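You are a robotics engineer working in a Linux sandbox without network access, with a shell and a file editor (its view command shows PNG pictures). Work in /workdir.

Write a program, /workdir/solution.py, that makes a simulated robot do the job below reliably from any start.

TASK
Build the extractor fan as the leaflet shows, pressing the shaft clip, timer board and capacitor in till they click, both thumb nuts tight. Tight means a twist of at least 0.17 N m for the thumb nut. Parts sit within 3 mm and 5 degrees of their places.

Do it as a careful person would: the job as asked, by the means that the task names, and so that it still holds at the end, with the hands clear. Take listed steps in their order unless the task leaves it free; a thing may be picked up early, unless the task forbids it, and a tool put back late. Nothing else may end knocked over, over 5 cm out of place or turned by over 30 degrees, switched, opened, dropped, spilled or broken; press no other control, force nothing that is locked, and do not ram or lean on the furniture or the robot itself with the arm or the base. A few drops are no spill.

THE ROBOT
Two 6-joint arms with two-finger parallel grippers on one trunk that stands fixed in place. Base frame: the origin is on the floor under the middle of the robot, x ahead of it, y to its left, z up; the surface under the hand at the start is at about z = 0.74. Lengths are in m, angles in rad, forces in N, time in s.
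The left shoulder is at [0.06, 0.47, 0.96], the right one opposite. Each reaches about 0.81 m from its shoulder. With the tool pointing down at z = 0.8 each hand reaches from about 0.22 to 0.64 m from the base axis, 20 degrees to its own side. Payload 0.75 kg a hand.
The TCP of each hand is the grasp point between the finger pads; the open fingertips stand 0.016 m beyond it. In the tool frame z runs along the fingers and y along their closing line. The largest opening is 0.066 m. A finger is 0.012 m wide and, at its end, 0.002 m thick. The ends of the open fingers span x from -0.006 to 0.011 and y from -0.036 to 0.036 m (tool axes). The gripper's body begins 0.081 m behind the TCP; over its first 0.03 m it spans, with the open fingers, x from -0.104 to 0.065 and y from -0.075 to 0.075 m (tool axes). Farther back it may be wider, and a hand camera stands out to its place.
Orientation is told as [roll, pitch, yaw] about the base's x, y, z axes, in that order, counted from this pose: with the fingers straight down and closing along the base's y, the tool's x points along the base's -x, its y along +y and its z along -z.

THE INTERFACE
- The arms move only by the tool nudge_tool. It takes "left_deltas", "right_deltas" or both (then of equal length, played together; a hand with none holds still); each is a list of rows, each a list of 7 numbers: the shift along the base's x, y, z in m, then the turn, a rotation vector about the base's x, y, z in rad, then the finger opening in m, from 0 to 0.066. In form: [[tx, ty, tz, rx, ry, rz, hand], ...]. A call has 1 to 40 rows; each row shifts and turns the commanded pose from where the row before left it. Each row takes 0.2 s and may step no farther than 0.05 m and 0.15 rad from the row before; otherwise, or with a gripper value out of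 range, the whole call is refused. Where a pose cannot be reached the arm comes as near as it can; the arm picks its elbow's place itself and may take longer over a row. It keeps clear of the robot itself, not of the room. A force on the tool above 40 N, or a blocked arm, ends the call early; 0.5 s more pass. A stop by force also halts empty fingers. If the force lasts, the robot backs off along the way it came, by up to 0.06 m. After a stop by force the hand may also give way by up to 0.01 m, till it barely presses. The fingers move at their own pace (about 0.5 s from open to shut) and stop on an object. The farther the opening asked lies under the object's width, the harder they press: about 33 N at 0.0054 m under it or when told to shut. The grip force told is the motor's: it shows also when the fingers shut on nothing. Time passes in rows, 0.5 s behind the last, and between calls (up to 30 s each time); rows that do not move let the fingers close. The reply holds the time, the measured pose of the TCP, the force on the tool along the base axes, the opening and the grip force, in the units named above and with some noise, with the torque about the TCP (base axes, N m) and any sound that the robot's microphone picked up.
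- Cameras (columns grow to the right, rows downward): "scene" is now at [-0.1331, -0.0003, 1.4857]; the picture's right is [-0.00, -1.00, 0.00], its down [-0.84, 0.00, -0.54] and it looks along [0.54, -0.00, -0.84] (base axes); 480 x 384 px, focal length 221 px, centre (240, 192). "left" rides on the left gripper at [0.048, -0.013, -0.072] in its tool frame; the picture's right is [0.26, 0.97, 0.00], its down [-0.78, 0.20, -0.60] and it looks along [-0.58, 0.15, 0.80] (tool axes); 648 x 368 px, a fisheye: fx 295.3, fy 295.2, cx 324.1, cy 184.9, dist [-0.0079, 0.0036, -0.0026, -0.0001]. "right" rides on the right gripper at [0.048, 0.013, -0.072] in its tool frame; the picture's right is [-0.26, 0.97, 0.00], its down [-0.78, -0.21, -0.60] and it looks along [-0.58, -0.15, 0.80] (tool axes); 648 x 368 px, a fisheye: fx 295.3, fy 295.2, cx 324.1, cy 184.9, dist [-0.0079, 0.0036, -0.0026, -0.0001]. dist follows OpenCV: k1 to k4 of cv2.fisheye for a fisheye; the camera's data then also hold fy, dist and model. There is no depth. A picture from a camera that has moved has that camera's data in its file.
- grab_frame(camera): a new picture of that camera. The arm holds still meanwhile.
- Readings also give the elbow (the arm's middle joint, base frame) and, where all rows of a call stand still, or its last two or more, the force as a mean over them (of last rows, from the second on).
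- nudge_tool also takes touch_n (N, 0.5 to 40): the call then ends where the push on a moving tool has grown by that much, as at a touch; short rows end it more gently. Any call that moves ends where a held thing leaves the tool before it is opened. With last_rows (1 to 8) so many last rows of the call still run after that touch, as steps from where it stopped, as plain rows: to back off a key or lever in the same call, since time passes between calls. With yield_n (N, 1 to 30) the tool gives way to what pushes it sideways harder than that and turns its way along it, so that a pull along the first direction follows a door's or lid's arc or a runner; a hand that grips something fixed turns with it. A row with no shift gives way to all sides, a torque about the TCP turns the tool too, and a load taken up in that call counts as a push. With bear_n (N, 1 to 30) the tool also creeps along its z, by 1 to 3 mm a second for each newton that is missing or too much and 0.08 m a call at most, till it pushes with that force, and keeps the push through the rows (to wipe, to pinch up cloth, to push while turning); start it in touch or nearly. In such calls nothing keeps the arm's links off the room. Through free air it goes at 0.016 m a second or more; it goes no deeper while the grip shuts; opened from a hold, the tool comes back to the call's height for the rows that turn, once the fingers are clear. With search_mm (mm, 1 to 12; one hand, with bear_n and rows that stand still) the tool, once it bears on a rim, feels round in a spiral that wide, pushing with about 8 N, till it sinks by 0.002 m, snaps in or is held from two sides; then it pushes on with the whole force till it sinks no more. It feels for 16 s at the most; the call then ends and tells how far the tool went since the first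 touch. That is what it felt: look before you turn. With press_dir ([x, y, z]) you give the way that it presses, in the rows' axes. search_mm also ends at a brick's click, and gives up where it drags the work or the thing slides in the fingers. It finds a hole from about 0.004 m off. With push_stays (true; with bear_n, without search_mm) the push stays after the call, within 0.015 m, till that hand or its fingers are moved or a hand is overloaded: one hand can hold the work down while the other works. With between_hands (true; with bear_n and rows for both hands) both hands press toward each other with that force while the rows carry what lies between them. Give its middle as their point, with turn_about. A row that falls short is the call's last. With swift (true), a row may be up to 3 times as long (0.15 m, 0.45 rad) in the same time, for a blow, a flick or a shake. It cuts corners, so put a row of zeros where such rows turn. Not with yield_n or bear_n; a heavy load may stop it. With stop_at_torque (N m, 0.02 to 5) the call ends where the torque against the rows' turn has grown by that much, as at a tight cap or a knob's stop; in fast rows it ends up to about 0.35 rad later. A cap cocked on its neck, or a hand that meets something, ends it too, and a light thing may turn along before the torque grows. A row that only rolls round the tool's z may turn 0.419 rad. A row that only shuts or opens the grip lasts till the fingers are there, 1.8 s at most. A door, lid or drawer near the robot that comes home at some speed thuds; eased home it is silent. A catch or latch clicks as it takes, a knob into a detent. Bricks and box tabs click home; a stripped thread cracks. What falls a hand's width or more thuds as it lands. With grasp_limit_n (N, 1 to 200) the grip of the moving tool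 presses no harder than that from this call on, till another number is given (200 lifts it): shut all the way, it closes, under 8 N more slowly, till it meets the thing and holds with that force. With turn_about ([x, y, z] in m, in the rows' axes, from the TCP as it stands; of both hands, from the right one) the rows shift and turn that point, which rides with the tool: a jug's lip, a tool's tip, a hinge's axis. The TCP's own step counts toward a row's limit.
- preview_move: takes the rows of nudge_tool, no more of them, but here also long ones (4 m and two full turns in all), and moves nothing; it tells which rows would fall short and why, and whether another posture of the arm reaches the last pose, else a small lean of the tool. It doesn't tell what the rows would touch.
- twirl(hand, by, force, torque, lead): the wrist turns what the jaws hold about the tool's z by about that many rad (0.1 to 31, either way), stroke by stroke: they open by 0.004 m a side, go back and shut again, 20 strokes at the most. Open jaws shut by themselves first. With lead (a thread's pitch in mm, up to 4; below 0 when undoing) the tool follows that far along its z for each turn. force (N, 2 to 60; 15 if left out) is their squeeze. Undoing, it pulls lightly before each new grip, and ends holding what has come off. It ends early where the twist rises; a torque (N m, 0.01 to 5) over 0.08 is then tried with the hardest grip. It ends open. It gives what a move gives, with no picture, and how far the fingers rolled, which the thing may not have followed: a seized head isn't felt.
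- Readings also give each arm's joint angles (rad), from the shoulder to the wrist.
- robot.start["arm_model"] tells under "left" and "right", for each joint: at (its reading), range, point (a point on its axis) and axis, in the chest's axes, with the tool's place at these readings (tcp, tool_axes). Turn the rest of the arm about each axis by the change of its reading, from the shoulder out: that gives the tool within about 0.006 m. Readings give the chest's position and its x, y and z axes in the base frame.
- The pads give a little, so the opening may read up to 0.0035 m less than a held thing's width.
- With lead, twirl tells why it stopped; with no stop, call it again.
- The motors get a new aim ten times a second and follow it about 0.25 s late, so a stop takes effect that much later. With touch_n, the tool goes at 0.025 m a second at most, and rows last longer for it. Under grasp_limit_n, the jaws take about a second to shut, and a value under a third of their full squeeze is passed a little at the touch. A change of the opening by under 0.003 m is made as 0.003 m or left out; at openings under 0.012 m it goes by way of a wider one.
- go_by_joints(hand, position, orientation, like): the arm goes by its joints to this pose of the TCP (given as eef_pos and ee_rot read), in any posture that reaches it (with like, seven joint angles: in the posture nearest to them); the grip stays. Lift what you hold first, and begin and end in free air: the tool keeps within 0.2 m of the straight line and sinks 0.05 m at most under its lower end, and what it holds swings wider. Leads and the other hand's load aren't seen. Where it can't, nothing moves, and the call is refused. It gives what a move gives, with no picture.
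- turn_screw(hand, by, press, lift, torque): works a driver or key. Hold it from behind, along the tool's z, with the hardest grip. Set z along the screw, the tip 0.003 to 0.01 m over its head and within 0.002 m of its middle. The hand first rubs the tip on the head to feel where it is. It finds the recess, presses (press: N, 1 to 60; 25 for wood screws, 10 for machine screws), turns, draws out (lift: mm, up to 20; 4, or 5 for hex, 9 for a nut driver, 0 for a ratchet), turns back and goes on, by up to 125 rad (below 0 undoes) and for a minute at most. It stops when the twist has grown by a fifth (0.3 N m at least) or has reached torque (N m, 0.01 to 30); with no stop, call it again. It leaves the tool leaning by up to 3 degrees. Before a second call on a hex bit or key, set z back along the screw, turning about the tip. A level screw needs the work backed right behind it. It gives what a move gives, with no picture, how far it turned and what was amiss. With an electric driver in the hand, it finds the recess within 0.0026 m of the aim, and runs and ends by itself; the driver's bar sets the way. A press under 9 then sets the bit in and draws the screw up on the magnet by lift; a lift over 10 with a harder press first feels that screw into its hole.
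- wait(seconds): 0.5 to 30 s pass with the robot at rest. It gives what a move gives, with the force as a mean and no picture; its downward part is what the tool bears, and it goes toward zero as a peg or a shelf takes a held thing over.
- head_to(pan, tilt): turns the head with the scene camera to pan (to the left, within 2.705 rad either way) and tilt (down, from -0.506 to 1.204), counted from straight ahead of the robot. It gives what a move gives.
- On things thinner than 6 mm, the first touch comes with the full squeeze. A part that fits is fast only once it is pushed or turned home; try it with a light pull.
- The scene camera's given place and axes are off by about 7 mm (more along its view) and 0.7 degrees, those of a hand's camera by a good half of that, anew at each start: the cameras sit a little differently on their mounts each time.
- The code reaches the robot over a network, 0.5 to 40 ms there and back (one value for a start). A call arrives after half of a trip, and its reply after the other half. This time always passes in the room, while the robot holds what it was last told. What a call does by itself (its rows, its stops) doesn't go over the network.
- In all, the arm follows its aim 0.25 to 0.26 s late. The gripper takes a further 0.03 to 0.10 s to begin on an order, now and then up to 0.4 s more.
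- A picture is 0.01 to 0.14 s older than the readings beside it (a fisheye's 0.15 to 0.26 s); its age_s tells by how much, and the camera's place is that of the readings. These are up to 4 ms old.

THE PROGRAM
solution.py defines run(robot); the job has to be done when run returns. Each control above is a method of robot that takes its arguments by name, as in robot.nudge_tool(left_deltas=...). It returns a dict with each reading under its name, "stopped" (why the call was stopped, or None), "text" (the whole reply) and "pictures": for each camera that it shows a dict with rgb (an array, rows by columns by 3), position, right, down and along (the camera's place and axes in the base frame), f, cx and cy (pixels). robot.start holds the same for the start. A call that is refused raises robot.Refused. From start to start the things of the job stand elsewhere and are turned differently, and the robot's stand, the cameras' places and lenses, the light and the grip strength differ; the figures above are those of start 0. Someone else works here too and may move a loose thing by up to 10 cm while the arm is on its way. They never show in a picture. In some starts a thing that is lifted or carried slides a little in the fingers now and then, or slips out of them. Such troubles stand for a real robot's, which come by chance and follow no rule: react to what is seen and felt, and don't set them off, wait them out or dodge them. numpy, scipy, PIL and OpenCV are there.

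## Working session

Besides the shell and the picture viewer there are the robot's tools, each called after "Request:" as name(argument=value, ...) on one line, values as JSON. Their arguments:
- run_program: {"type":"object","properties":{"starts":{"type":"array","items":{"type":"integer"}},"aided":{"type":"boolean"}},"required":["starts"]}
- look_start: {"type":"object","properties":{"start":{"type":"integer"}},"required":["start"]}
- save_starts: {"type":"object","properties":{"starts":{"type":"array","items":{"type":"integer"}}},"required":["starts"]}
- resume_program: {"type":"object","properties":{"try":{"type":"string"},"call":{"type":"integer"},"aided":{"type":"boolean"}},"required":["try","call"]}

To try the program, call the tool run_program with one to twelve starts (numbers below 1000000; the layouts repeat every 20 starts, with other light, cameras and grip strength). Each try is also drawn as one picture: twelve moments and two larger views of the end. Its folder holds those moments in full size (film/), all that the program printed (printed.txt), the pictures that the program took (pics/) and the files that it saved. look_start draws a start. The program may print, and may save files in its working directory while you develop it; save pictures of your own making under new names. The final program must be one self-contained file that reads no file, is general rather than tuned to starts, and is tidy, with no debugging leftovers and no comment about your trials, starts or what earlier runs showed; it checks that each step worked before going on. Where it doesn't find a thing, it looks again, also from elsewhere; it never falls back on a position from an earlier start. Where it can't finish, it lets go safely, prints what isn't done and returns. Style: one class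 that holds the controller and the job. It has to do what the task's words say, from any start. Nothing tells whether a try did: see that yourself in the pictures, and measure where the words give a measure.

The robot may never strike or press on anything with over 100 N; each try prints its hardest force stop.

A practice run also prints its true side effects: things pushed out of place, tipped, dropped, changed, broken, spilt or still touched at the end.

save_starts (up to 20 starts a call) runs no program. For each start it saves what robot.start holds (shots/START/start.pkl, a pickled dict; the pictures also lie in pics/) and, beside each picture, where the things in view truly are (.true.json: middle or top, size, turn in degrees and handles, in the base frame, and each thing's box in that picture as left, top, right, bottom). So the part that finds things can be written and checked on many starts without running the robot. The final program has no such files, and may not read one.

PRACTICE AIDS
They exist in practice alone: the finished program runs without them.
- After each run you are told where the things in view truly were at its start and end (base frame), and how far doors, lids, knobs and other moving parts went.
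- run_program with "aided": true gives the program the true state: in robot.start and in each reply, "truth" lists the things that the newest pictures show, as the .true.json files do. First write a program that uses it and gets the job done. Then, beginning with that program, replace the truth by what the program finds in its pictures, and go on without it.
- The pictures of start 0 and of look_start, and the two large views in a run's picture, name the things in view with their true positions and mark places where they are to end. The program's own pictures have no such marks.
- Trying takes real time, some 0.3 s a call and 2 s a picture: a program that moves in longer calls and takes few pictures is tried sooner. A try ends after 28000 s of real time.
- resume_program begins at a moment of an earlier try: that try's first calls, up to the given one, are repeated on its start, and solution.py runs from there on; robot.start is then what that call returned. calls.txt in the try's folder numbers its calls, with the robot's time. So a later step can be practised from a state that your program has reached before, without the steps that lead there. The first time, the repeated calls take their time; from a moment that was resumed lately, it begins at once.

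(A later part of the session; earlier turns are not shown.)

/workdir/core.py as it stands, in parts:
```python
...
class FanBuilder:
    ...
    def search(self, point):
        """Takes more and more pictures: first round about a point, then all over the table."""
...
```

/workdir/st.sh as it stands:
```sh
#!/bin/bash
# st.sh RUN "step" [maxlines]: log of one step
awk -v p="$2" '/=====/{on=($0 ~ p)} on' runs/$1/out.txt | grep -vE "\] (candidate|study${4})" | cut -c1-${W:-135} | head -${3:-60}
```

```bash
cd /workdir && cat > mm.py <<'EOF'
"match values by part in the logs"
import sys,glob,re,numpy as np
D={}
for a in sys.argv[1:]:
  for f in sorted(glob.glob(f'runs/{a}*/out.txt')):
    for l in open(f):
        m=re.search(r'\] (spot|hold) ([a-z]+)(?: \d)? \[.*?found (\d+) match ([\d.]+)',l)
        if m: D.setdefault((m[2],m[1]),[]).append((float(m[4]),f.split('start')[1].split('/')[0]))
for k,v in sorted(D.items()):
    v.sort(); print(*k,len(v),'med %.2f'%np.median([x[0] for x in v]),' '.join(f'{a}@{b}' for a,b in v[:7]))
EOF
python3 mm.py 035 031 030
```

```text
board hold 47 med 0.56 0.21@101 0.21@14 0.27@14 0.3@15 0.32@13 0.32@8 0.33@12
board spot 42 med 0.59 0.37@14 0.42@13 0.43@102 0.43@103 0.44@8 0.45@12 0.45@14
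capacitor hold 80 med 0.83 0.26@15 0.39@11 0.42@11 0.48@8 0.49@9 0.51@11 0.56@12
capacitor spot 96 med 0.89 0.04@15 0.07@15 0.08@14 0.26@15 0.29@15 0.57@11 0.71@11
clip hold 43 med 0.62 0.27@11 0.28@11 0.3@11 0.37@8 0.43@9 0.44@101 0.45@14
clip spot 42 med 0.80 0.5@101 0.58@15 0.59@15 0.59@15 0.64@101 0.64@15 0.65@116
cover hold 41 med 0.74 0.65@11 0.67@102 0.68@10 0.68@10 0.69@101 0.69@101 0.69@11
cover spot 185 med 0.79 0.52@101 0.59@8 0.61@15 0.62@101 0.62@116 0.63@15 0.64@15
filter hold 43 med 0.72 0.63@15 0.64@100 0.64@12 0.65@10 0.65@10 0.65@8 0.66@10
filter spot 44 med 0.80 0.0@9 0.68@103 0.7@101 0.71@10 0.72@10 0.72@103 0.72@13
flap hold 42 med 0.82 0.39@8 0.58@102 0.65@101 0.65@15 0.66@101 0.7@10 0.7@102
flap spot 42 med 0.69 0.43@101 0.51@100 0.55@13 0.59@103 0.61@100 0.61@14 0.62@13
housing hold 28 med 0.74 0.65@102 0.68@103 0.68@13 0.69@101 0.69@103 0.7@12 0.7@13
housing spot 422 med 0.85 0.31@116 0.32@101 0.32@13 0.34@13 0.43@13 0.59@14 0.6@11
impeller hold 44 med 0.77 0.68@15 0.7@103 0.71@101 0.71@15 0.71@9 0.72@103 0.72@116
impeller spot 44 med 0.88 0.74@116 0.77@12 0.77@14 0.79@103 0.79@15 0.79@15 0.8@9
motor hold 50 med 0.56 0.31@14 0.34@15 0.39@8 0.41@103 0.42@101 0.42@12 0.42@15
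motor spot 54 med 0.72 0.0@10 0.0@15 0.5@15 0.51@116 0.53@15 0.58@103 0.6@101
mount hold 56 med 0.61 0.44@10 0.48@13 0.49@15 0.5@15 0.52@102 0.53@100 0.53@11
mount spot 58 med 0.53 0.05@13 0.05@13 0.31@8 0.37@102 0.39@15 0.41@14 0.42@9
nut hold 79 med 0.52 0.15@101 0.17@101 0.18@101 0.2@9 0.24@100 0.24@101 0.28@103
nut spot 92 med 0.80 0.0@101 0.2@101 0.28@101 0.3@101 0.3@8 0.31@116 0.33@103
ring hold 39 med 0.80 0.63@15 0.67@103 0.68@14 0.69@15 0.7@103 0.71@116 0.72@14
ring spot 39 med 0.90 0.77@12 0.8@116 0.82@103 0.82@116 0.84@116 0.84@14 0.84@15
```

```bash
cd /workdir && cat > mm.py <<'EOF'
"match values by part in the logs"
import sys,glob,re,numpy as np
D={}
for a in sys.argv[1:]:
  for f in sorted(glob.glob(f'runs/{a}*/out.txt')):
    ctx='survey'
    for l in open(f):
        if '] route' in l: ctx='pick1'
        if '] pressed' in l: ctx='seat'
        if '] grip' in l: ctx='lift'
        m=re.search(r'\] (spot|hold) ([a-z]+)(?: \d)? \[.*?found (\d+) match ([\d.]+)',l)
        if m:
            D.setdefault((m[2],m[1],ctx),[]).append((float(m[4]),f.split('start')[1].split('/')[0]+':'+l[1:].split()[0]))
            if ctx=='pick1': ctx='pick2'
            if ctx=='lift': ctx='carry'
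for k,v in sorted(D.items()):
    v=sorted(x for x in v if x[0]>0.1)
    if v and v[0][0]<0.5: print(*k,len(v),'med %.2f'%np.median([x[0] for x in v]),' '.join(f'{a}@{b}' for a,b in v[:5]))
EOF
python3 mm.py 035 031 030; W=150 ./st.sh 035_start116 "fasten nut 2" 40 | grep -vE "lower|bear"; grep "\[197 " runs/035_start116/out.txt | cut -c1-400; grep -E "TRUE (nut|cover|mount|filter)" runs/035_start116/out.txt | cut -c1-120
```

```text
board hold carry 33 med 0.43 0.21@101:434 0.21@14:415 0.27@14:407 0.3@15:533 0.32@13:432
board hold lift 14 med 0.72 0.45@14:405 0.46@102:394 0.56@9:414 0.57@8:414 0.61@11:404
board spot pick1 14 med 0.59 0.42@13:422 0.48@8:402 0.54@11:392 0.55@102:384 0.55@14:394
board spot pick2 14 med 0.63 0.44@8:406 0.45@12:362 0.45@14:397 0.46@102:387 0.48@13:425
board spot seat 14 med 0.53 0.37@14:437 0.43@102:433 0.43@103:449 0.45@8:444 0.46@9:444
capacitor hold carry 46 med 0.83 0.39@11:474 0.49@9:459 0.51@11:491 0.59@102:470 0.6@103:461
capacitor hold lift 34 med 0.83 0.26@15:475 0.42@11:472 0.48@8:458 0.56@12:419 0.66@9:457
capacitor spot pick1 40 med 0.90 0.26@15:604 0.29@15:592 0.57@11:482 0.76@103:451 0.77@13:462
clip hold carry 29 med 0.65 0.27@11:370 0.28@11:362 0.37@8:378 0.43@9:379 0.45@14:330
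clip hold lift 14 med 0.60 0.3@11:360 0.44@101:362 0.5@14:326 0.5@9:367 0.51@116:400
flap hold lift 14 med 0.82 0.39@8:239 0.58@102:213 0.65@15:229 0.71@15:237 0.77@116:238
flap spot seat 14 med 0.68 0.43@101:256 0.51@100:263 0.55@13:290 0.59@103:262 0.61@14:222
housing spot seat 129 med 0.85 0.31@116:224 0.32@101:181 0.32@13:222 0.34@13:224 0.43@13:226
motor hold carry 32 med 0.52 0.31@14:246 0.34@15:290 0.39@8:297 0.41@103:288 0.42@101:281
mount hold carry 35 med 0.61 0.44@10:139 0.48@13:179 0.49@15:173 0.5@15:178 0.52@102:154
mount spot pick1 21 med 0.56 0.46@15:153 0.48@103:108 0.51@103:134 0.52@15:138 0.54@101:111
mount spot pick2 21 med 0.53 0.43@11:69 0.46@15:156 0.49@15:165 0.51@101:114 0.51@15:134
mount spot seat 14 med 0.44 0.31@8:227 0.37@102:199 0.39@15:224 0.41@14:174 0.42@9:202
nut hold carry 50 med 0.42 0.15@101:905 0.17@101:720 0.18@101:711 0.2@9:704 0.24@100:869
nut hold lift 29 med 0.69 0.32@9:692 0.52@102:841 0.52@11:857 0.54@101:709 0.58@103:657
nut spot pick1 31 med 0.88 0.36@9:672 0.39@9:676 0.43@9:680 0.6@10:930 0.76@13:649
nut spot pick2 29 med 0.84 0.35@9:684 0.52@10:934 0.71@13:653 0.74@10:668 0.74@13:820
nut spot seat 31 med 0.40 0.2@101:737 0.28@101:739 0.3@101:741 0.3@8:823 0.31@116:753
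[884 1460s] ===== fasten nut 2
[884 1460s] route nut 2 left 1 2.31 [431.26  62.   816.82] True
[887 1471s] spot nut 2 [-0.63  0.36  0.65] [-0.01 -0.02  0.  ] found 55 match 0.92
[891 1475s] spot nut 2 [0.16 0.07 0.23] [-0.02  0.03 -0.  ] found 56 match 0.93
[894 1479s] grip nut 2 22.8 33.4 [ 0.45 -0.49 -0.2   0.    0.   -0.  ]
[896 1481s] hold nut 2 [ 0.2  -0.06  0.4 ] [ 0.04  0.24 -0.  ] found 41 match 0.85 slid [ 0.31 -0.09  0.21] [ 0.03  0.57 -0.  ] found 41 match 0.86
[896 1481s] inhand nut 2 below tcp 13.54 tilt 1 0.84 err [0.  0.  0.2] w 22.8
[898 1485s] hold nut 2 [ 0.09 -0.07  0.48] [-0.01  0.4   0.01] found 28 match 0.58 slid [ 0.12 -0.06  0.41] [0.   0.75 0.  ] found 28 match 0.58
[898 1485s] inhand nut 2 below tcp 14.36 tilt 1 0.61 err [-0.5  -0.3   0.98] w 22.8
[898 1485s] spot cover [0.   2.03 1.04] [ 0.25 -0.08 -0.03] found 107 match 0.79
[906 1493s] hold nut 2 [ 0.11 -0.01  0.41] [ 0.02  0.27 -0.  ] found 31 match 0.65 slid [ 0.05 -0.    0.52] [ 0.02  0.34 -0.  ] found 31 match 0.65
[906 1493s] inhand nut 2 below tcp 13.33 tilt 0 0.33 err [-0.48 -0.71  0.01] w 22.8
[906 1493s] spot cover [-0.    0.34  0.11] [ 0.07 -0.06 -0.06] found 108 match 0.84
[916 1506s] inserted nut 2 [0. 0. 0.] -1.11
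[919 1510s] pressed nut 2 -1.1 False
[923 1515s] spot cover [0.13 0.14 0.46] [ 0.09 -0.05  0.43] found 99 match 0.84
[923 1515s] spot nut 2 [-0.55 -0.88 -0.05] [-0.02  0.12  0.  ] found 35 match 0.58
[923 1515s] seated nut 2 [-0.17  1.34 -1.14] 0.11
[923 1515s] FAILED the hands don't get at nut 2 together
[924 1520s] cpu 162.36
[197 409s]   !! nudge_tool None ['right hand out of reach, approached as far as the arm can: row 5 (row 5: joint 2 at its end (1 is at the shoulder); short by 0.004 m and 0.017 rad)']
[224 445s] TRUE mount [-21.99  -0.77  13.  ] -225 1 H (array([334.,  50., 782.]), 144.0)
[666 1076s] TRUE filter [-21.18  -0.18  60.  ] -90 0 H (array([332.,  49., 782.]), 144.0)
[666 1076s] TRUE mount [-21.99  -0.77  13.  ] -225 1 H (array([332.,  49., 782.]), 144.0)
[710 1135s] TRUE cover [ 0.25  0.69 66.  ] 0 0 H (array([332.,  49., 782.]), 145.0)
[884 1460s] TRUE nut 1 [74.94 59.77 79.  ] -186 0 H (array([332.,  50., 782.]), 144.0)
[884 1460s] TRUE nut 1 [-122.15 -208.27    7.  ] -88 0 H (array([332.,  50., 782.]), 144.0)
```

```bash
cd /workdir && ls && wc -l src/*.py && cat build.py
```

```text
a.txt
b.txt
build.py
cal12.pkl
cal16.pkl
cal17.pkl
cams1.pkl
cams2.pkl
cap_rows.pkl
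core.py
dev
ds.py
dv.py
ed.py
hfit.py
lay.py
layouts.pkl
lib0.py
mm.py
pfit.py
pics
plan_check.txt
r0.txt
rl.py
runs
shots
show.py
sm.py
solution.py
src
src_old1
st.sh
start0
t1.py
t10.py
t11.py
t12.py
t13.py
t14.py
t15.py
t16.py
t17.py
t18.py
t19.py
t2.py
t20.py
t21.py
t22.py
t23.py
t24.py
t25.py
t26.py
t27.py
t28.py
t29.py
t3.py
t30.py
t31.py
t32.py
t33.py
t33b.py
t34.py
t35.py
t36.py
t4.py
t40.py
t41.py
t42.py
t43.py
t44.py
t45.py
t46.py
t47.py
t48.py
t49.py
t5.py
t50.py
t51.py
t52.py
t53.py
t54.py
t55.py
t56.py
t57.py
t58.py
t59.py
t6.py
t7.py
t8.py
t9.py
trk0.py
truth.py
tv.py
vis0.py
  230 src/a_geom.py
  172 src/b_shapes.py
  183 src/c_fit.py
  142 src/cc_parts.py
  277 src/d_robot.py
  199 src/dd_survey.py
  164 src/de_plan.py
  220 src/e_handle.py
  270 src/f_job.py
 1857 total
"""python3 build.py [dev/eX.py [runs/RUN/stateN.pkl]]"""
import sys,glob,re,base64,zlib
src=''.join(open(f).read() for f in sorted(glob.glob('src/*.py'))).replace('#INIT\n','')
open('core.py','w').write(src)
if len(sys.argv)>1:
    src=src+open('dev/hooks.py').read()+open(sys.argv[1]).read()
    src+='\nSTATE=%r\n'%(base64.b64encode(zlib.compress(open(sys.argv[2],'rb').read())) if len(sys.argv)>2 else None)
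open('solution.py','w').write(src); compile(src,'solution.py','exec')
```

```bash
cd /workdir && cat src/a_geom.py src/b_shapes.py
```

```text
"""Builds the extractor fan. All lengths are in mm and all poses are 4x4 matrices in the base frame."""
from functools import cache

import cv2
import numpy as np
from scipy.optimize import least_squares
from scipy.sparse.csgraph import dijkstra
from scipy.spatial import ConvexHull
from scipy.spatial.transform import Rotation

TABLE = 740.0
HANDS = ("left", "right")
OTHER = {"left": "right", "right": "left"}
SHOULDER = {"left": np.array([60.0, 470.0]), "right": np.array([60.0, -470.0])}
SHOULDER_HEIGHT, UPPER_ARM, ELBOW_OFFSET, FOREARM, HAND_LENGTH, REACH = 960.0, 305.8, 0.196, 300.0, 199.8, 598.0
TOOL_DOWN = np.diag([-1.0, 1.0, -1.0, 1.0])
JOINTS = [0, 1, 3, 4, 5, 6]
STIFFNESS = np.array([200.0, 200.0, 260.0, 55.0, 55.0, 55.0]) * 1000
OPEN = 66.0
TIP = 16.0
inv = np.linalg.inv
norm = np.linalg.norm


# ---------------------------------------------------------------- geometry

def pose(shift=(0, 0, 0), turn=(0, 0, 0)):
    """The pose that turns by a rotation vector and then shifts."""
    matrix = np.eye(4)
    matrix[:3, :3] = cv2.Rodrigues(np.array(turn, float))[0]
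    matrix[:3, 3] = shift
    return matrix


def flat(x, y, yaw=0.0, z=TABLE):
    return pose((x, y, z), (0, 0, yaw))


def raised(matrix, height):
    return pose((0, 0, height)) @ matrix


def turn_of(matrix):
    return Rotation.from_matrix(matrix[:3, :3]).as_rotvec()


def twist_of(matrix):
    return np.r_[matrix[:3, 3], turn_of(matrix)]


def yaw_of(matrix):
    return np.arctan2(matrix[1, 0], matrix[0, 0])


def tilt_of(matrix):
    return np.arccos(np.clip(matrix[2, 2], -1, 1))


def apply(matrix, points):
    return np.asarray(points, float) @ matrix[:3, :3].T + matrix[:3, 3]


def wrap(angle):
    return (angle + np.pi) % (2 * np.pi) - np.pi


def between(first, second, share):
    """The pose a share of the way from the first to the second."""
    matrix = pose(turn=share * turn_of(second @ inv(first))) @ first
    matrix[:3, 3] = first[:3, 3] + share * (second[:3, 3] - first[:3, 3])
    return matrix


def straight(start, end, pace):
    """Poses along a straight line, no more than pace apart."""
    count = int(max(norm(end[:3, 3] - start[:3, 3]) / pace, norm(turn_of(end @ inv(start))) / 0.1)) + 1
    return [between(start, end, (i + 1) / count) for i in range(count)]


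def lean_of(tool):
    return np.arccos(np.clip(-tool[..., 2, 2], -1, 1))


def heading_of(tool):
    return np.arctan2(-tool[0, 1], tool[1, 1])


def tool_at(point, heading, lean=0.0):
    """A tool pose whose camera looks toward heading and whose fingers lean that way."""
    return pose(point, (0, 0, heading)) @ pose(turn=(0, -lean, 0)) @ TOOL_DOWN


def bearing(hand, point):
    away = np.asarray(point)[:2] - SHOULDER[hand]
    return np.arctan2(away[1], away[0])


def span(hand, point):
    return norm(np.asarray(point)[:2] - SHOULDER[hand])


def nearest_hand(point):
    return min(HANDS, key=lambda hand: span(hand, point))


def upright(hand, point, spin):
    return tool_at(point, bearing(hand, point) + spin)


def postures(hand, tools):
    """The elbow-up joint angles for many tool poses, and how far the wrist is then from the shoulder."""
    side = 1 if hand == "left" else -1
    x, y, z = (tools[:, :3, 3] - HAND_LENGTH * tools[:, :3, 2] - np.r_[SHOULDER[hand], SHOULDER_HEIGHT]).T
    swing, slope, far = np.arctan2(y, x), np.arctan2(np.hypot(x, y), z), norm([x, y, z], axis=0)
    upper, lower = (np.arccos(np.clip((a * a + far * far - b * b) / (2 * a * far), -1, 1))
                    for a, b in ((UPPER_ARM, FOREARM), (FOREARM, UPPER_ARM)))
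    forearm = Rotation.from_euler("ZY", np.c_[swing, slope + lower]).as_matrix()
    wrist = forearm.transpose(0, 2, 1) @ tools[:, :3, :3]
    return np.c_[-side * swing, slope - upper - ELBOW_OFFSET, upper + lower + ELBOW_OFFSET,
                 -side * np.arctan2(wrist[:, 1, 2], wrist[:, 0, 2]), np.arccos(wrist[:, 2, 2].clip(-1, 1)),
                 -side * np.arctan2(wrist[:, 2, 1], -wrist[:, 2, 0])], far


def strain(hand, tools):
    """How awkward tool poses are for an arm; infinite where it can't take them safely."""
    joints, far = postures(hand, tools)
    swing, shoulder, elbow, roll, pitch, spin = joints.T
    fine = (far < REACH) & (np.abs(swing) < 1.9) & (shoulder > -0.7) & (shoulder < 1.225) & (elbow < 2.6) \
        & (np.abs(roll) < 1.3) & (pitch > 0.15) & (pitch < 2.08) & (np.abs(spin) < 2.9)
    cost = ((far - 570).clip(0) / 28) ** 2 + 0.03 * spin ** 2 + 2 * (np.abs(spin) - 2.4).clip(0) + 0.3 * roll ** 2 \
        + 2 * (0.6 - pitch).clip(0) + 12 * (shoulder - 1.09).clip(0) + 200 * (shoulder - 1.185).clip(0)
    return np.where(fine, cost, np.inf)


def effort(hand, tools):
    """The strain at tool poses and on the way up from them."""
    every = tools.reshape(-1, 4, 4)
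    return ((strain(hand, every) + strain(hand, raised(every, 45))) / 2).reshape(tools.shape[:-2])


def within_reach(hand, tool):
    """The pose, drawn toward the shoulder if the arm is too short for it."""
    away = tool[:3, 3] - HAND_LENGTH * tool[:3, 2] - np.r_[SHOULDER[hand], SHOULDER_HEIGHT]
    excess = norm(away[:2]) - np.sqrt((REACH - 1) ** 2 - away[2] ** 2)
    return pose(np.r_[-max(excess, 0) * away[:2] / norm(away[:2]), 0]) @ tool


def circle(radius, z=0.0, centre=(0, 0), count=16, start=0.0, end=360.0):
    angle = np.radians(start + (np.arange(count) + 0.5) / count * (end - start))
    return np.c_[centre[0] + radius * np.cos(angle), centre[1] + radius * np.sin(angle), np.full(count, z)]


def corners(xs, ys, zs):
    return np.array([(x, y, z) for x in xs for y in ys for z in zs], float)


def solid(*points):
    """The convex hull of the points: its bounding planes and its corners."""
    hull = ConvexHull(np.vstack(points))
    return np.unique(np.round(hull.equations, 5), axis=0), hull.points[hull.vertices]


def box(xs, ys, zs):
    return solid(corners(xs, ys, zs))


def drum(radius, low, high, centre=(0, 0)):
    return solid(circle(radius, low, centre, 20), circle(radius, high, centre, 20))


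def tube(inner, outer, low, high, centre=(0, 0), start=0, end=360):
    return [solid(*[circle(r, z, centre, 2, a - 7.5, a + 22.5) for r in (inner, outer) for z in (low, high)])
            for a in range(start, end, 15)]


def hidden(points, eye, solids, margin=-0.4):
    """Which points have one of the solids between them and the eye."""
    covered = np.zeros(len(points), bool)
    for planes, _ in solids:
        here = points @ planes[:, :3].T + planes[:, 3] - margin
        slope = (eye - points) @ planes[:, :3].T + 1e-9
        cross = -here / slope
        enter = np.where(slope < 0, cross, 0).max(1).clip(0)
        leave = np.where(slope > 0, cross, 1).min(1).clip(None, 1)
        covered |= enter < leave
    return covered


# ---------------------------------------------------------------- pictures

def project(lens, points):
    """Pixels of points given in the axes of a fisheye camera."""
    fx, fy, cx, cy, k1, k2, k3, k4 = lens
    radius = np.hypot(points[..., 0], points[..., 1]) + 1e-9
    angle = np.arctan2(radius, points[..., 2])
    square = angle * angle
    scale = angle * (1 + square * (k1 + square * (k2 + square * (k3 + square * k4)))) / radius
    return np.stack([fx * scale * points[..., 0] + cx, fy * scale * points[..., 1] + cy], -1)


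def rays(lens, pixels):
    fx, fy, cx, cy, k1, k2, k3, k4 = lens
    x, y = (pixels[..., 0] - cx) / fx, (pixels[..., 1] - cy) / fy
    bent = angle = np.hypot(x, y) + 1e-9
    for _ in range(4):
        square = angle * angle
        angle = bent / (1 + square * (k1 + square * (k2 + square * (k3 + square * k4))))
    return np.stack([np.sin(angle) * x / bent, np.sin(angle) * y / bent, np.cos(angle)], -1)


def sample(image, pixels):
    count = pixels.size // 2
    grid = np.zeros((count + -count % 1024, 2), np.float32)
    grid[:count] = pixels.reshape(-1, 2)
    values = cv2.remap(image, grid.reshape(-1, 1024, 2), None, cv2.INTER_LINEAR, borderMode=cv2.BORDER_REPLICATE)
    return values.reshape((-1,) + image.shape[2:])[:count].reshape(pixels.shape[:-1] + image.shape[2:])


def in_frame(lens, pixels, border=4):
    u, v = pixels[..., 0], pixels[..., 1]
    inside = (u > border) & (u < 647 - border) & (v > border) & (v < 367 - border)
    return inside & (np.hypot(u - lens[2], v - lens[3]) < 316 - border)


def features(rgb):
    """Brightness and two colour contrasts; edges are looked for in these."""
    red, green, blue = cv2.split(np.sqrt(rgb.astype(np.float32) + 6) * 22)
    colour = cv2.GaussianBlur(cv2.merge([red - blue, green - (red + blue) / 2]), (0, 0), 0.7)
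    return np.dstack([(red + green + blue) / 3, colour * 1.2])


# ---------------------------------------------------------------- models of the parts
# An edge is a row: point, tangent, a vector across it, kind. A BAR is a bright strip and a SLOT a dark one,
# that vector being the half width. A STEP is a change of any sort. The other kinds tell how the picture
# changes along the vector: it gets brighter, darker, or takes on a colour.
BAR, SLOT, STEP, RISE, FALL, RED, GREEN, BLUE, ORANGE = range(9)
CONTRAST = np.array([(1, 0, 0), (-1, 0, 0), (0, 0, 0), (1, 0, 0), (-1, 0, 0),
                     (0, 0.3, -1), (0, -0.3, 1), (0, -1, 0), (0, 1, 0.5)])
UP = np.array([0.0, 0.0, 1.0])


def line(start, end, across=UP, kind=STEP, pitch=3.0):
    start, end = np.array(start, float), np.array(end, float)
    count = max(2, int(norm(end - start) / pitch))
    points = start + np.outer((np.arange(count) + 0.5) / count, end - start)
    return np.c_[points, np.tile(np.r_[(end - start) / norm(end - start), across, kind], (count, 1))]


def arc(radius, z, across=-1.0, kind=STEP, centre=(0, 0), count=48, start=0, end=360):
    out = circle(1, 0, (0, 0), count, start, end)
    points = circle(radius, z, centre, count, start, end)
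    return np.c_[points, -out[:, 1], out[:, 0], out[:, 2], out * across, np.full(count, kind)]


def frame(x, y, z, across=-1.0, kind=STEP, pitch=3.0):
    return np.vstack([line((3 - x, s * y, z), (x - 3, s * y, z), (0, s * across, 0), kind, pitch) for s in (-1, 1)]
                     + [line((s * x, 3 - y, z), (s * x, y - 3, z), (s * across, 0, 0), kind, pitch) for s in (-1, 1)])


def creases(edges, face):
    """Edges between a face and the side that their vector points away from; they count where they are an outline."""
    return np.c_[edges, np.tile(face, (len(edges), 1))]


def plate(border, face, kind, pitch=1.5):
    """The creases of a flat plate; face is half its thickness and the border runs clockwise about it."""
    face, rows = np.array(face, float), []
    for start, end in border:
        inward = np.cross(np.subtract(end, start), face)
        for side in (-face, face):
            rows.append(creases(line(start + side, end + side, inward / norm(inward), kind, pitch), side / norm(side)))
    return np.vstack(rows)


def model(edges=(), solids=(), drums=(), outlines=()):
    """A shape: its edges, what hides them, upright drums (radius, low, high, kind) and creases."""
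    outlines = list(outlines)
    for radius, low, high, kind in drums:
        count = int(np.clip(4 * radius, 12, 64))
        outlines += [creases(arc(radius, z, -1, kind, count=count), face) for z, face in ((low, -UP), (high, UP))]
    return {"edges": np.vstack([np.zeros((0, 10)), *edges]), "solids": list(solids), "drums": list(drums),
            "creases": np.vstack([np.zeros((0, 13)), *outlines])}


def outline(shape, eye):
    """The edges of a shape together with its outline as it looks from the eye."""
    rows = shape["creases"].copy()
    sight = eye - rows[:, :3]
    rim = ((sight * rows[:, 6:9]).sum(1) < 0) != ((sight * rows[:, 10:]).sum(1) > 0)
    rows[:, 6:9] -= rows[:, 10:]
    edges = [shape["edges"], rows[rim, :10]]
    for radius, low, high, kind in shape["drums"]:
        if norm(eye[:2]) > 1.1 * radius:
            for side in (-1, 1):
                angle = np.arctan2(eye[1], eye[0]) + side * np.arccos(radius / norm(eye[:2]))
                out = np.array([np.cos(angle), np.sin(angle), 0])
                edges.append(line(radius * out + (low + 1) * UP, radius * out + (high - 1) * UP, -out, kind, 1.5))
    return np.vstack(edges)


AXIS = (-22.0, 0.0)
SOCKET = (60.0, 26.0)
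STUDS = ((75.0, 60.0), (-75.0, -60.0))

RIM = [frame(88.75, 73.75, 52, 1.25, BAR), arc(55.7, 56.3, 1.1, BAR, AXIS, 80, -178, 88),
       line((-74.3, 3, 50.3), (-74.3, 70, 50.3), (1.25, 0, 0), BAR),
       line((-23.5, 60, 50.3), (-23.5, 70, 50.3), (1.25, 0, 0), BAR),
       line((-69, 98.1, 43.3), (-28, 98.1, 43.3), (0, -1, 0), RISE),
       line((-72, 78, 43.3), (-72, 95, 43.3), (1, 0, 0), RISE),
       line((-25.1, 78, 43.3), (-25.1, 95, 43.3), (-1, 0, 0), RISE),
       *[arc(5.5, 69.6, -1, RISE, stud, 12) for stud in STUDS]]
FITTINGS = [arc(51.5, 51, 1.5, BAR, AXIS, 40, -178, 88), arc(25, 11.4, 1.1, BAR, AXIS, 40),
            arc(14.7, 20.3, 1, BAR, SOCKET, 24), line((65.6, -8, 18.8), (65.6, -58, 18.8), (1, 0, 0), RISE),
            line((52, -8, 5), (52, -58, 5), (-1, 0, 0), RISE), line((54, -4.1, 18.8), (65, -4.1, 18.8), (0, 1, 0), RISE)]
WALLS = [*[box((-90, 90), (s * 72.5, s * 75), (0, 52)) for s in (-1, 1)],
         *[box((s * 87.5, s * 90), (-75, 75), (0, 52)) for s in (-1, 1)],
         *tube(53.7, 57, 0, 56.3, AXIS, -180, 90), *tube(50.5, 54, 0, 50.5, AXIS, -180, 90),
         box((-75.6, -73), (0, 73), (0, 50.3)), box((-24.8, -22.2), (52, 73), (0, 50.3)),
         *[drum(5.5, 0, 69.6, stud) for stud in STUDS], *[drum(3, 69, 84, stud) for stud in STUDS],
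         box((-72, -25), (75, 98), (0, 43.3)), box((-90, 90), (-75, 75), (0, 4))]
SLOTS = [(a, b, 9.5 * row) for a, b in ((-62, -24.3), (-20, 20), (24.3, 62)) for row in range(-6, 7)
         if a != -20 or abs(row) > 2]
FLAP_BORDER = [((22.7, 0, 2), (22.7, 0, 44)), ((22.7, 0, 44.5), (17.5, 0, 44.5)), ((15.7, 0, 46), (13.4, 0, 58)),
               ((9, 0, 62), (-9, 0, 62)), ((-13.4, 0, 58), (-15.7, 0, 46)), ((-17.5, 0, 44.5), (-22.7, 0, 44.5)),
               ((-22.7, 0, 44), (-22.7, 0, 2))]
BOARD_BORDER = [((0, -25, 1), (0, -25, 58)), ((0, -25, 58), (0, 25, 58)), ((0, 25, 58), (0, 25, 1))]

SHAPES = {
    "housing": model(RIM + FITTINGS, WALLS),
    "mount": model([arc(19, 0, 1, FALL), arc(19, 17.3, 1, RISE, count=24)], tube(19, 23, 0, 17.3), [(23, 0, 17.3, FALL)]),
    "motor": model([arc(18, 20.4), arc(7, 21.3, -1, ORANGE, count=24)], [drum(18, 0, 20.4), drum(3, 0, 46)],
                   [(2.9, 23, 45.8, STEP)]),
    "impeller": model([arc(38.2, 21, -1, STEP, count=64), arc(35.5, 21, 1, RISE), arc(8, 16, -1, RISE, count=24),
                       arc(3.1, 16, 1, RISE, count=12)], [drum(8, 0, 16), *tube(31, 37, 0, 20), drum(38, 0, 2)],
                      [(38.2, 0, 21, BLUE)]),
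    "clip": model([], [drum(7.4, 0, 12)], [(7.4, 0, 11.7, RED)]),
    "capacitor": model([arc(11, 54, 1, RISE, count=32)], [drum(12.5, 0, 54)], [(12.7, 0, 54, STEP)]),
    "ring": model([arc(53.2, 2.4, count=64), arc(24.95, 14, 1.2, BAR), arc(23.75, 0)],
                  [*tube(23.8, 26.1, 0, 14), *tube(24, 53, 0, 2.4)]),
    "filter": model([arc(26.5, 14, -1, RISE, count=64)], [drum(29, 0, 14)], [(29, 0, 14, FALL)]),
    "nut": model([arc(12.2, 14, -1, RISE), arc(2.4, 14, 1, RISE, count=12)], [drum(12, 0, 14)]),
    "flap": model([], [box((-22.7, 22.7), (-1.5, 1.5), (0, 44.5)), box((-13, 13), (-1.5, 1.5), (0, 62))],
                  outlines=[plate(FLAP_BORDER, (0, 1.5, 0), ORANGE)]),
    "board": model([], [box((-0.8, 0.8), (-25, 25), (0, 58)), box((0, 12), (-21, -3), (18, 30)),
                        box((0, 8), (4, 20), (18, 36))], outlines=[plate(BOARD_BORDER, (0.8, 0, 0), GREEN)]),
    "cover": model([frame(92.8, 77.8, 26.3, -1, RISE, 4), *[arc(2.8, 26.3, 1, RISE, stud, 10) for stud in STUDS],
                    *[line((a + 2, y, 26.3), (b - 2, y, 26.3), (0, 1.8, 0), SLOT, 8) for a, b, y in SLOTS],
                    *[line((x, y - 1, 26.3), (x, y + 1, 26.3), (side, 0, 0), RISE)
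                      for a, b, y in SLOTS for x, side in ((a, -1), (b, 1))]],
                   [box((-93, 93), (-78, 78), (0, 26.3)), drum(17.2, 0, 41)]),
    "holder": model([frame(40, 45, 10)], [box((-40, 40), (-45, 45), (0, 10)), box((-19, 19), (-30, -15), (0, 24)),
                                          box((-19, 19), (15, 32), (0, 24))]),
}

FINGER = [np.vstack([corners((-3, 7), (0, 1.5), (16,)), corners((-27, 17), (3, 22), (-36,))]),
          np.vstack([corners((-27, 17), (3, 22), (-33,)), corners((-35, 26), (4, 25), (-44, -70))])]


FINGER_SKIN = np.array([(x, y, z) for z in range(16, -72, -4) for y in np.linspace(0, min(2.5 + 0.37 * (16 - z), 26), 3)
                        for x in np.linspace(max(-4 - 0.45 * (16 - z), -36), min(8 + 0.25 * (16 - z), 27), 5)])
HAND_SKIN = np.vstack([corners(np.linspace(-38, 32, 6), np.linspace(-77, 77, 11), (-79, -96)),
                       corners(np.linspace(-110, 65, 13), np.linspace(-30, 30, 5), (-81, -96, -111)),
                       corners((45, 60), (-25, 0, 25), (-68,)), *[circle(50, z) for z in range(-130, -260, -25)]])


def fingers(width):
    return [solid((piece + (0, width / 2, 0)) * (1, side, 1)) for piece in FINGER for side in (-1, 1)]


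def finger_skin(width):
    return np.vstack([(FINGER_SKIN + (0, width / 2, 0)) * (1, side, 1) for side in (-1, 1)])


# ---------------------------------------------------------------- the room as a map of heights

CELL = 2.0


def relief(things):
    """Heights over a grid on the table, from pairs of a place and solids."""
    heights = np.full((1000, 500), TABLE, np.float32)
    for points in sorted((apply(place, s[1]) for place, solids in things for s in solids), key=lambda p: p[:, 2].max()):
        cells = np.round((points[:, :2] + (0, 1000)) / CELL * 16).astype(np.int32)
        cv2.fillConvexPoly(heights, cv2.convexHull(cells), float(points[:, 2].max()), shift=4)
    return heights


def widened(heights, margin):
    size = 2 * int(round(margin / CELL)) + 1
    return cv2.dilate(heights, cv2.getStructuringElement(cv2.MORPH_ELLIPSE if size < 12 else cv2.MORPH_RECT, (size, size)))


def margins(heights):
    """The map widened for the fingers (tightly and roomily) and for the rest of the hand."""
    return [widened(heights, margin) for margin in (2, 6, 8)]


def headroom(heights, points):
    """How far the lowest of the points is above the map."""
    cells = np.round((points[..., :2] + (0, 1000)) / CELL).astype(int)
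    return (points[..., 2] - heights[cells[..., 1].clip(0, 999), cells[..., 0].clip(0, 499)]).min(-1)
```

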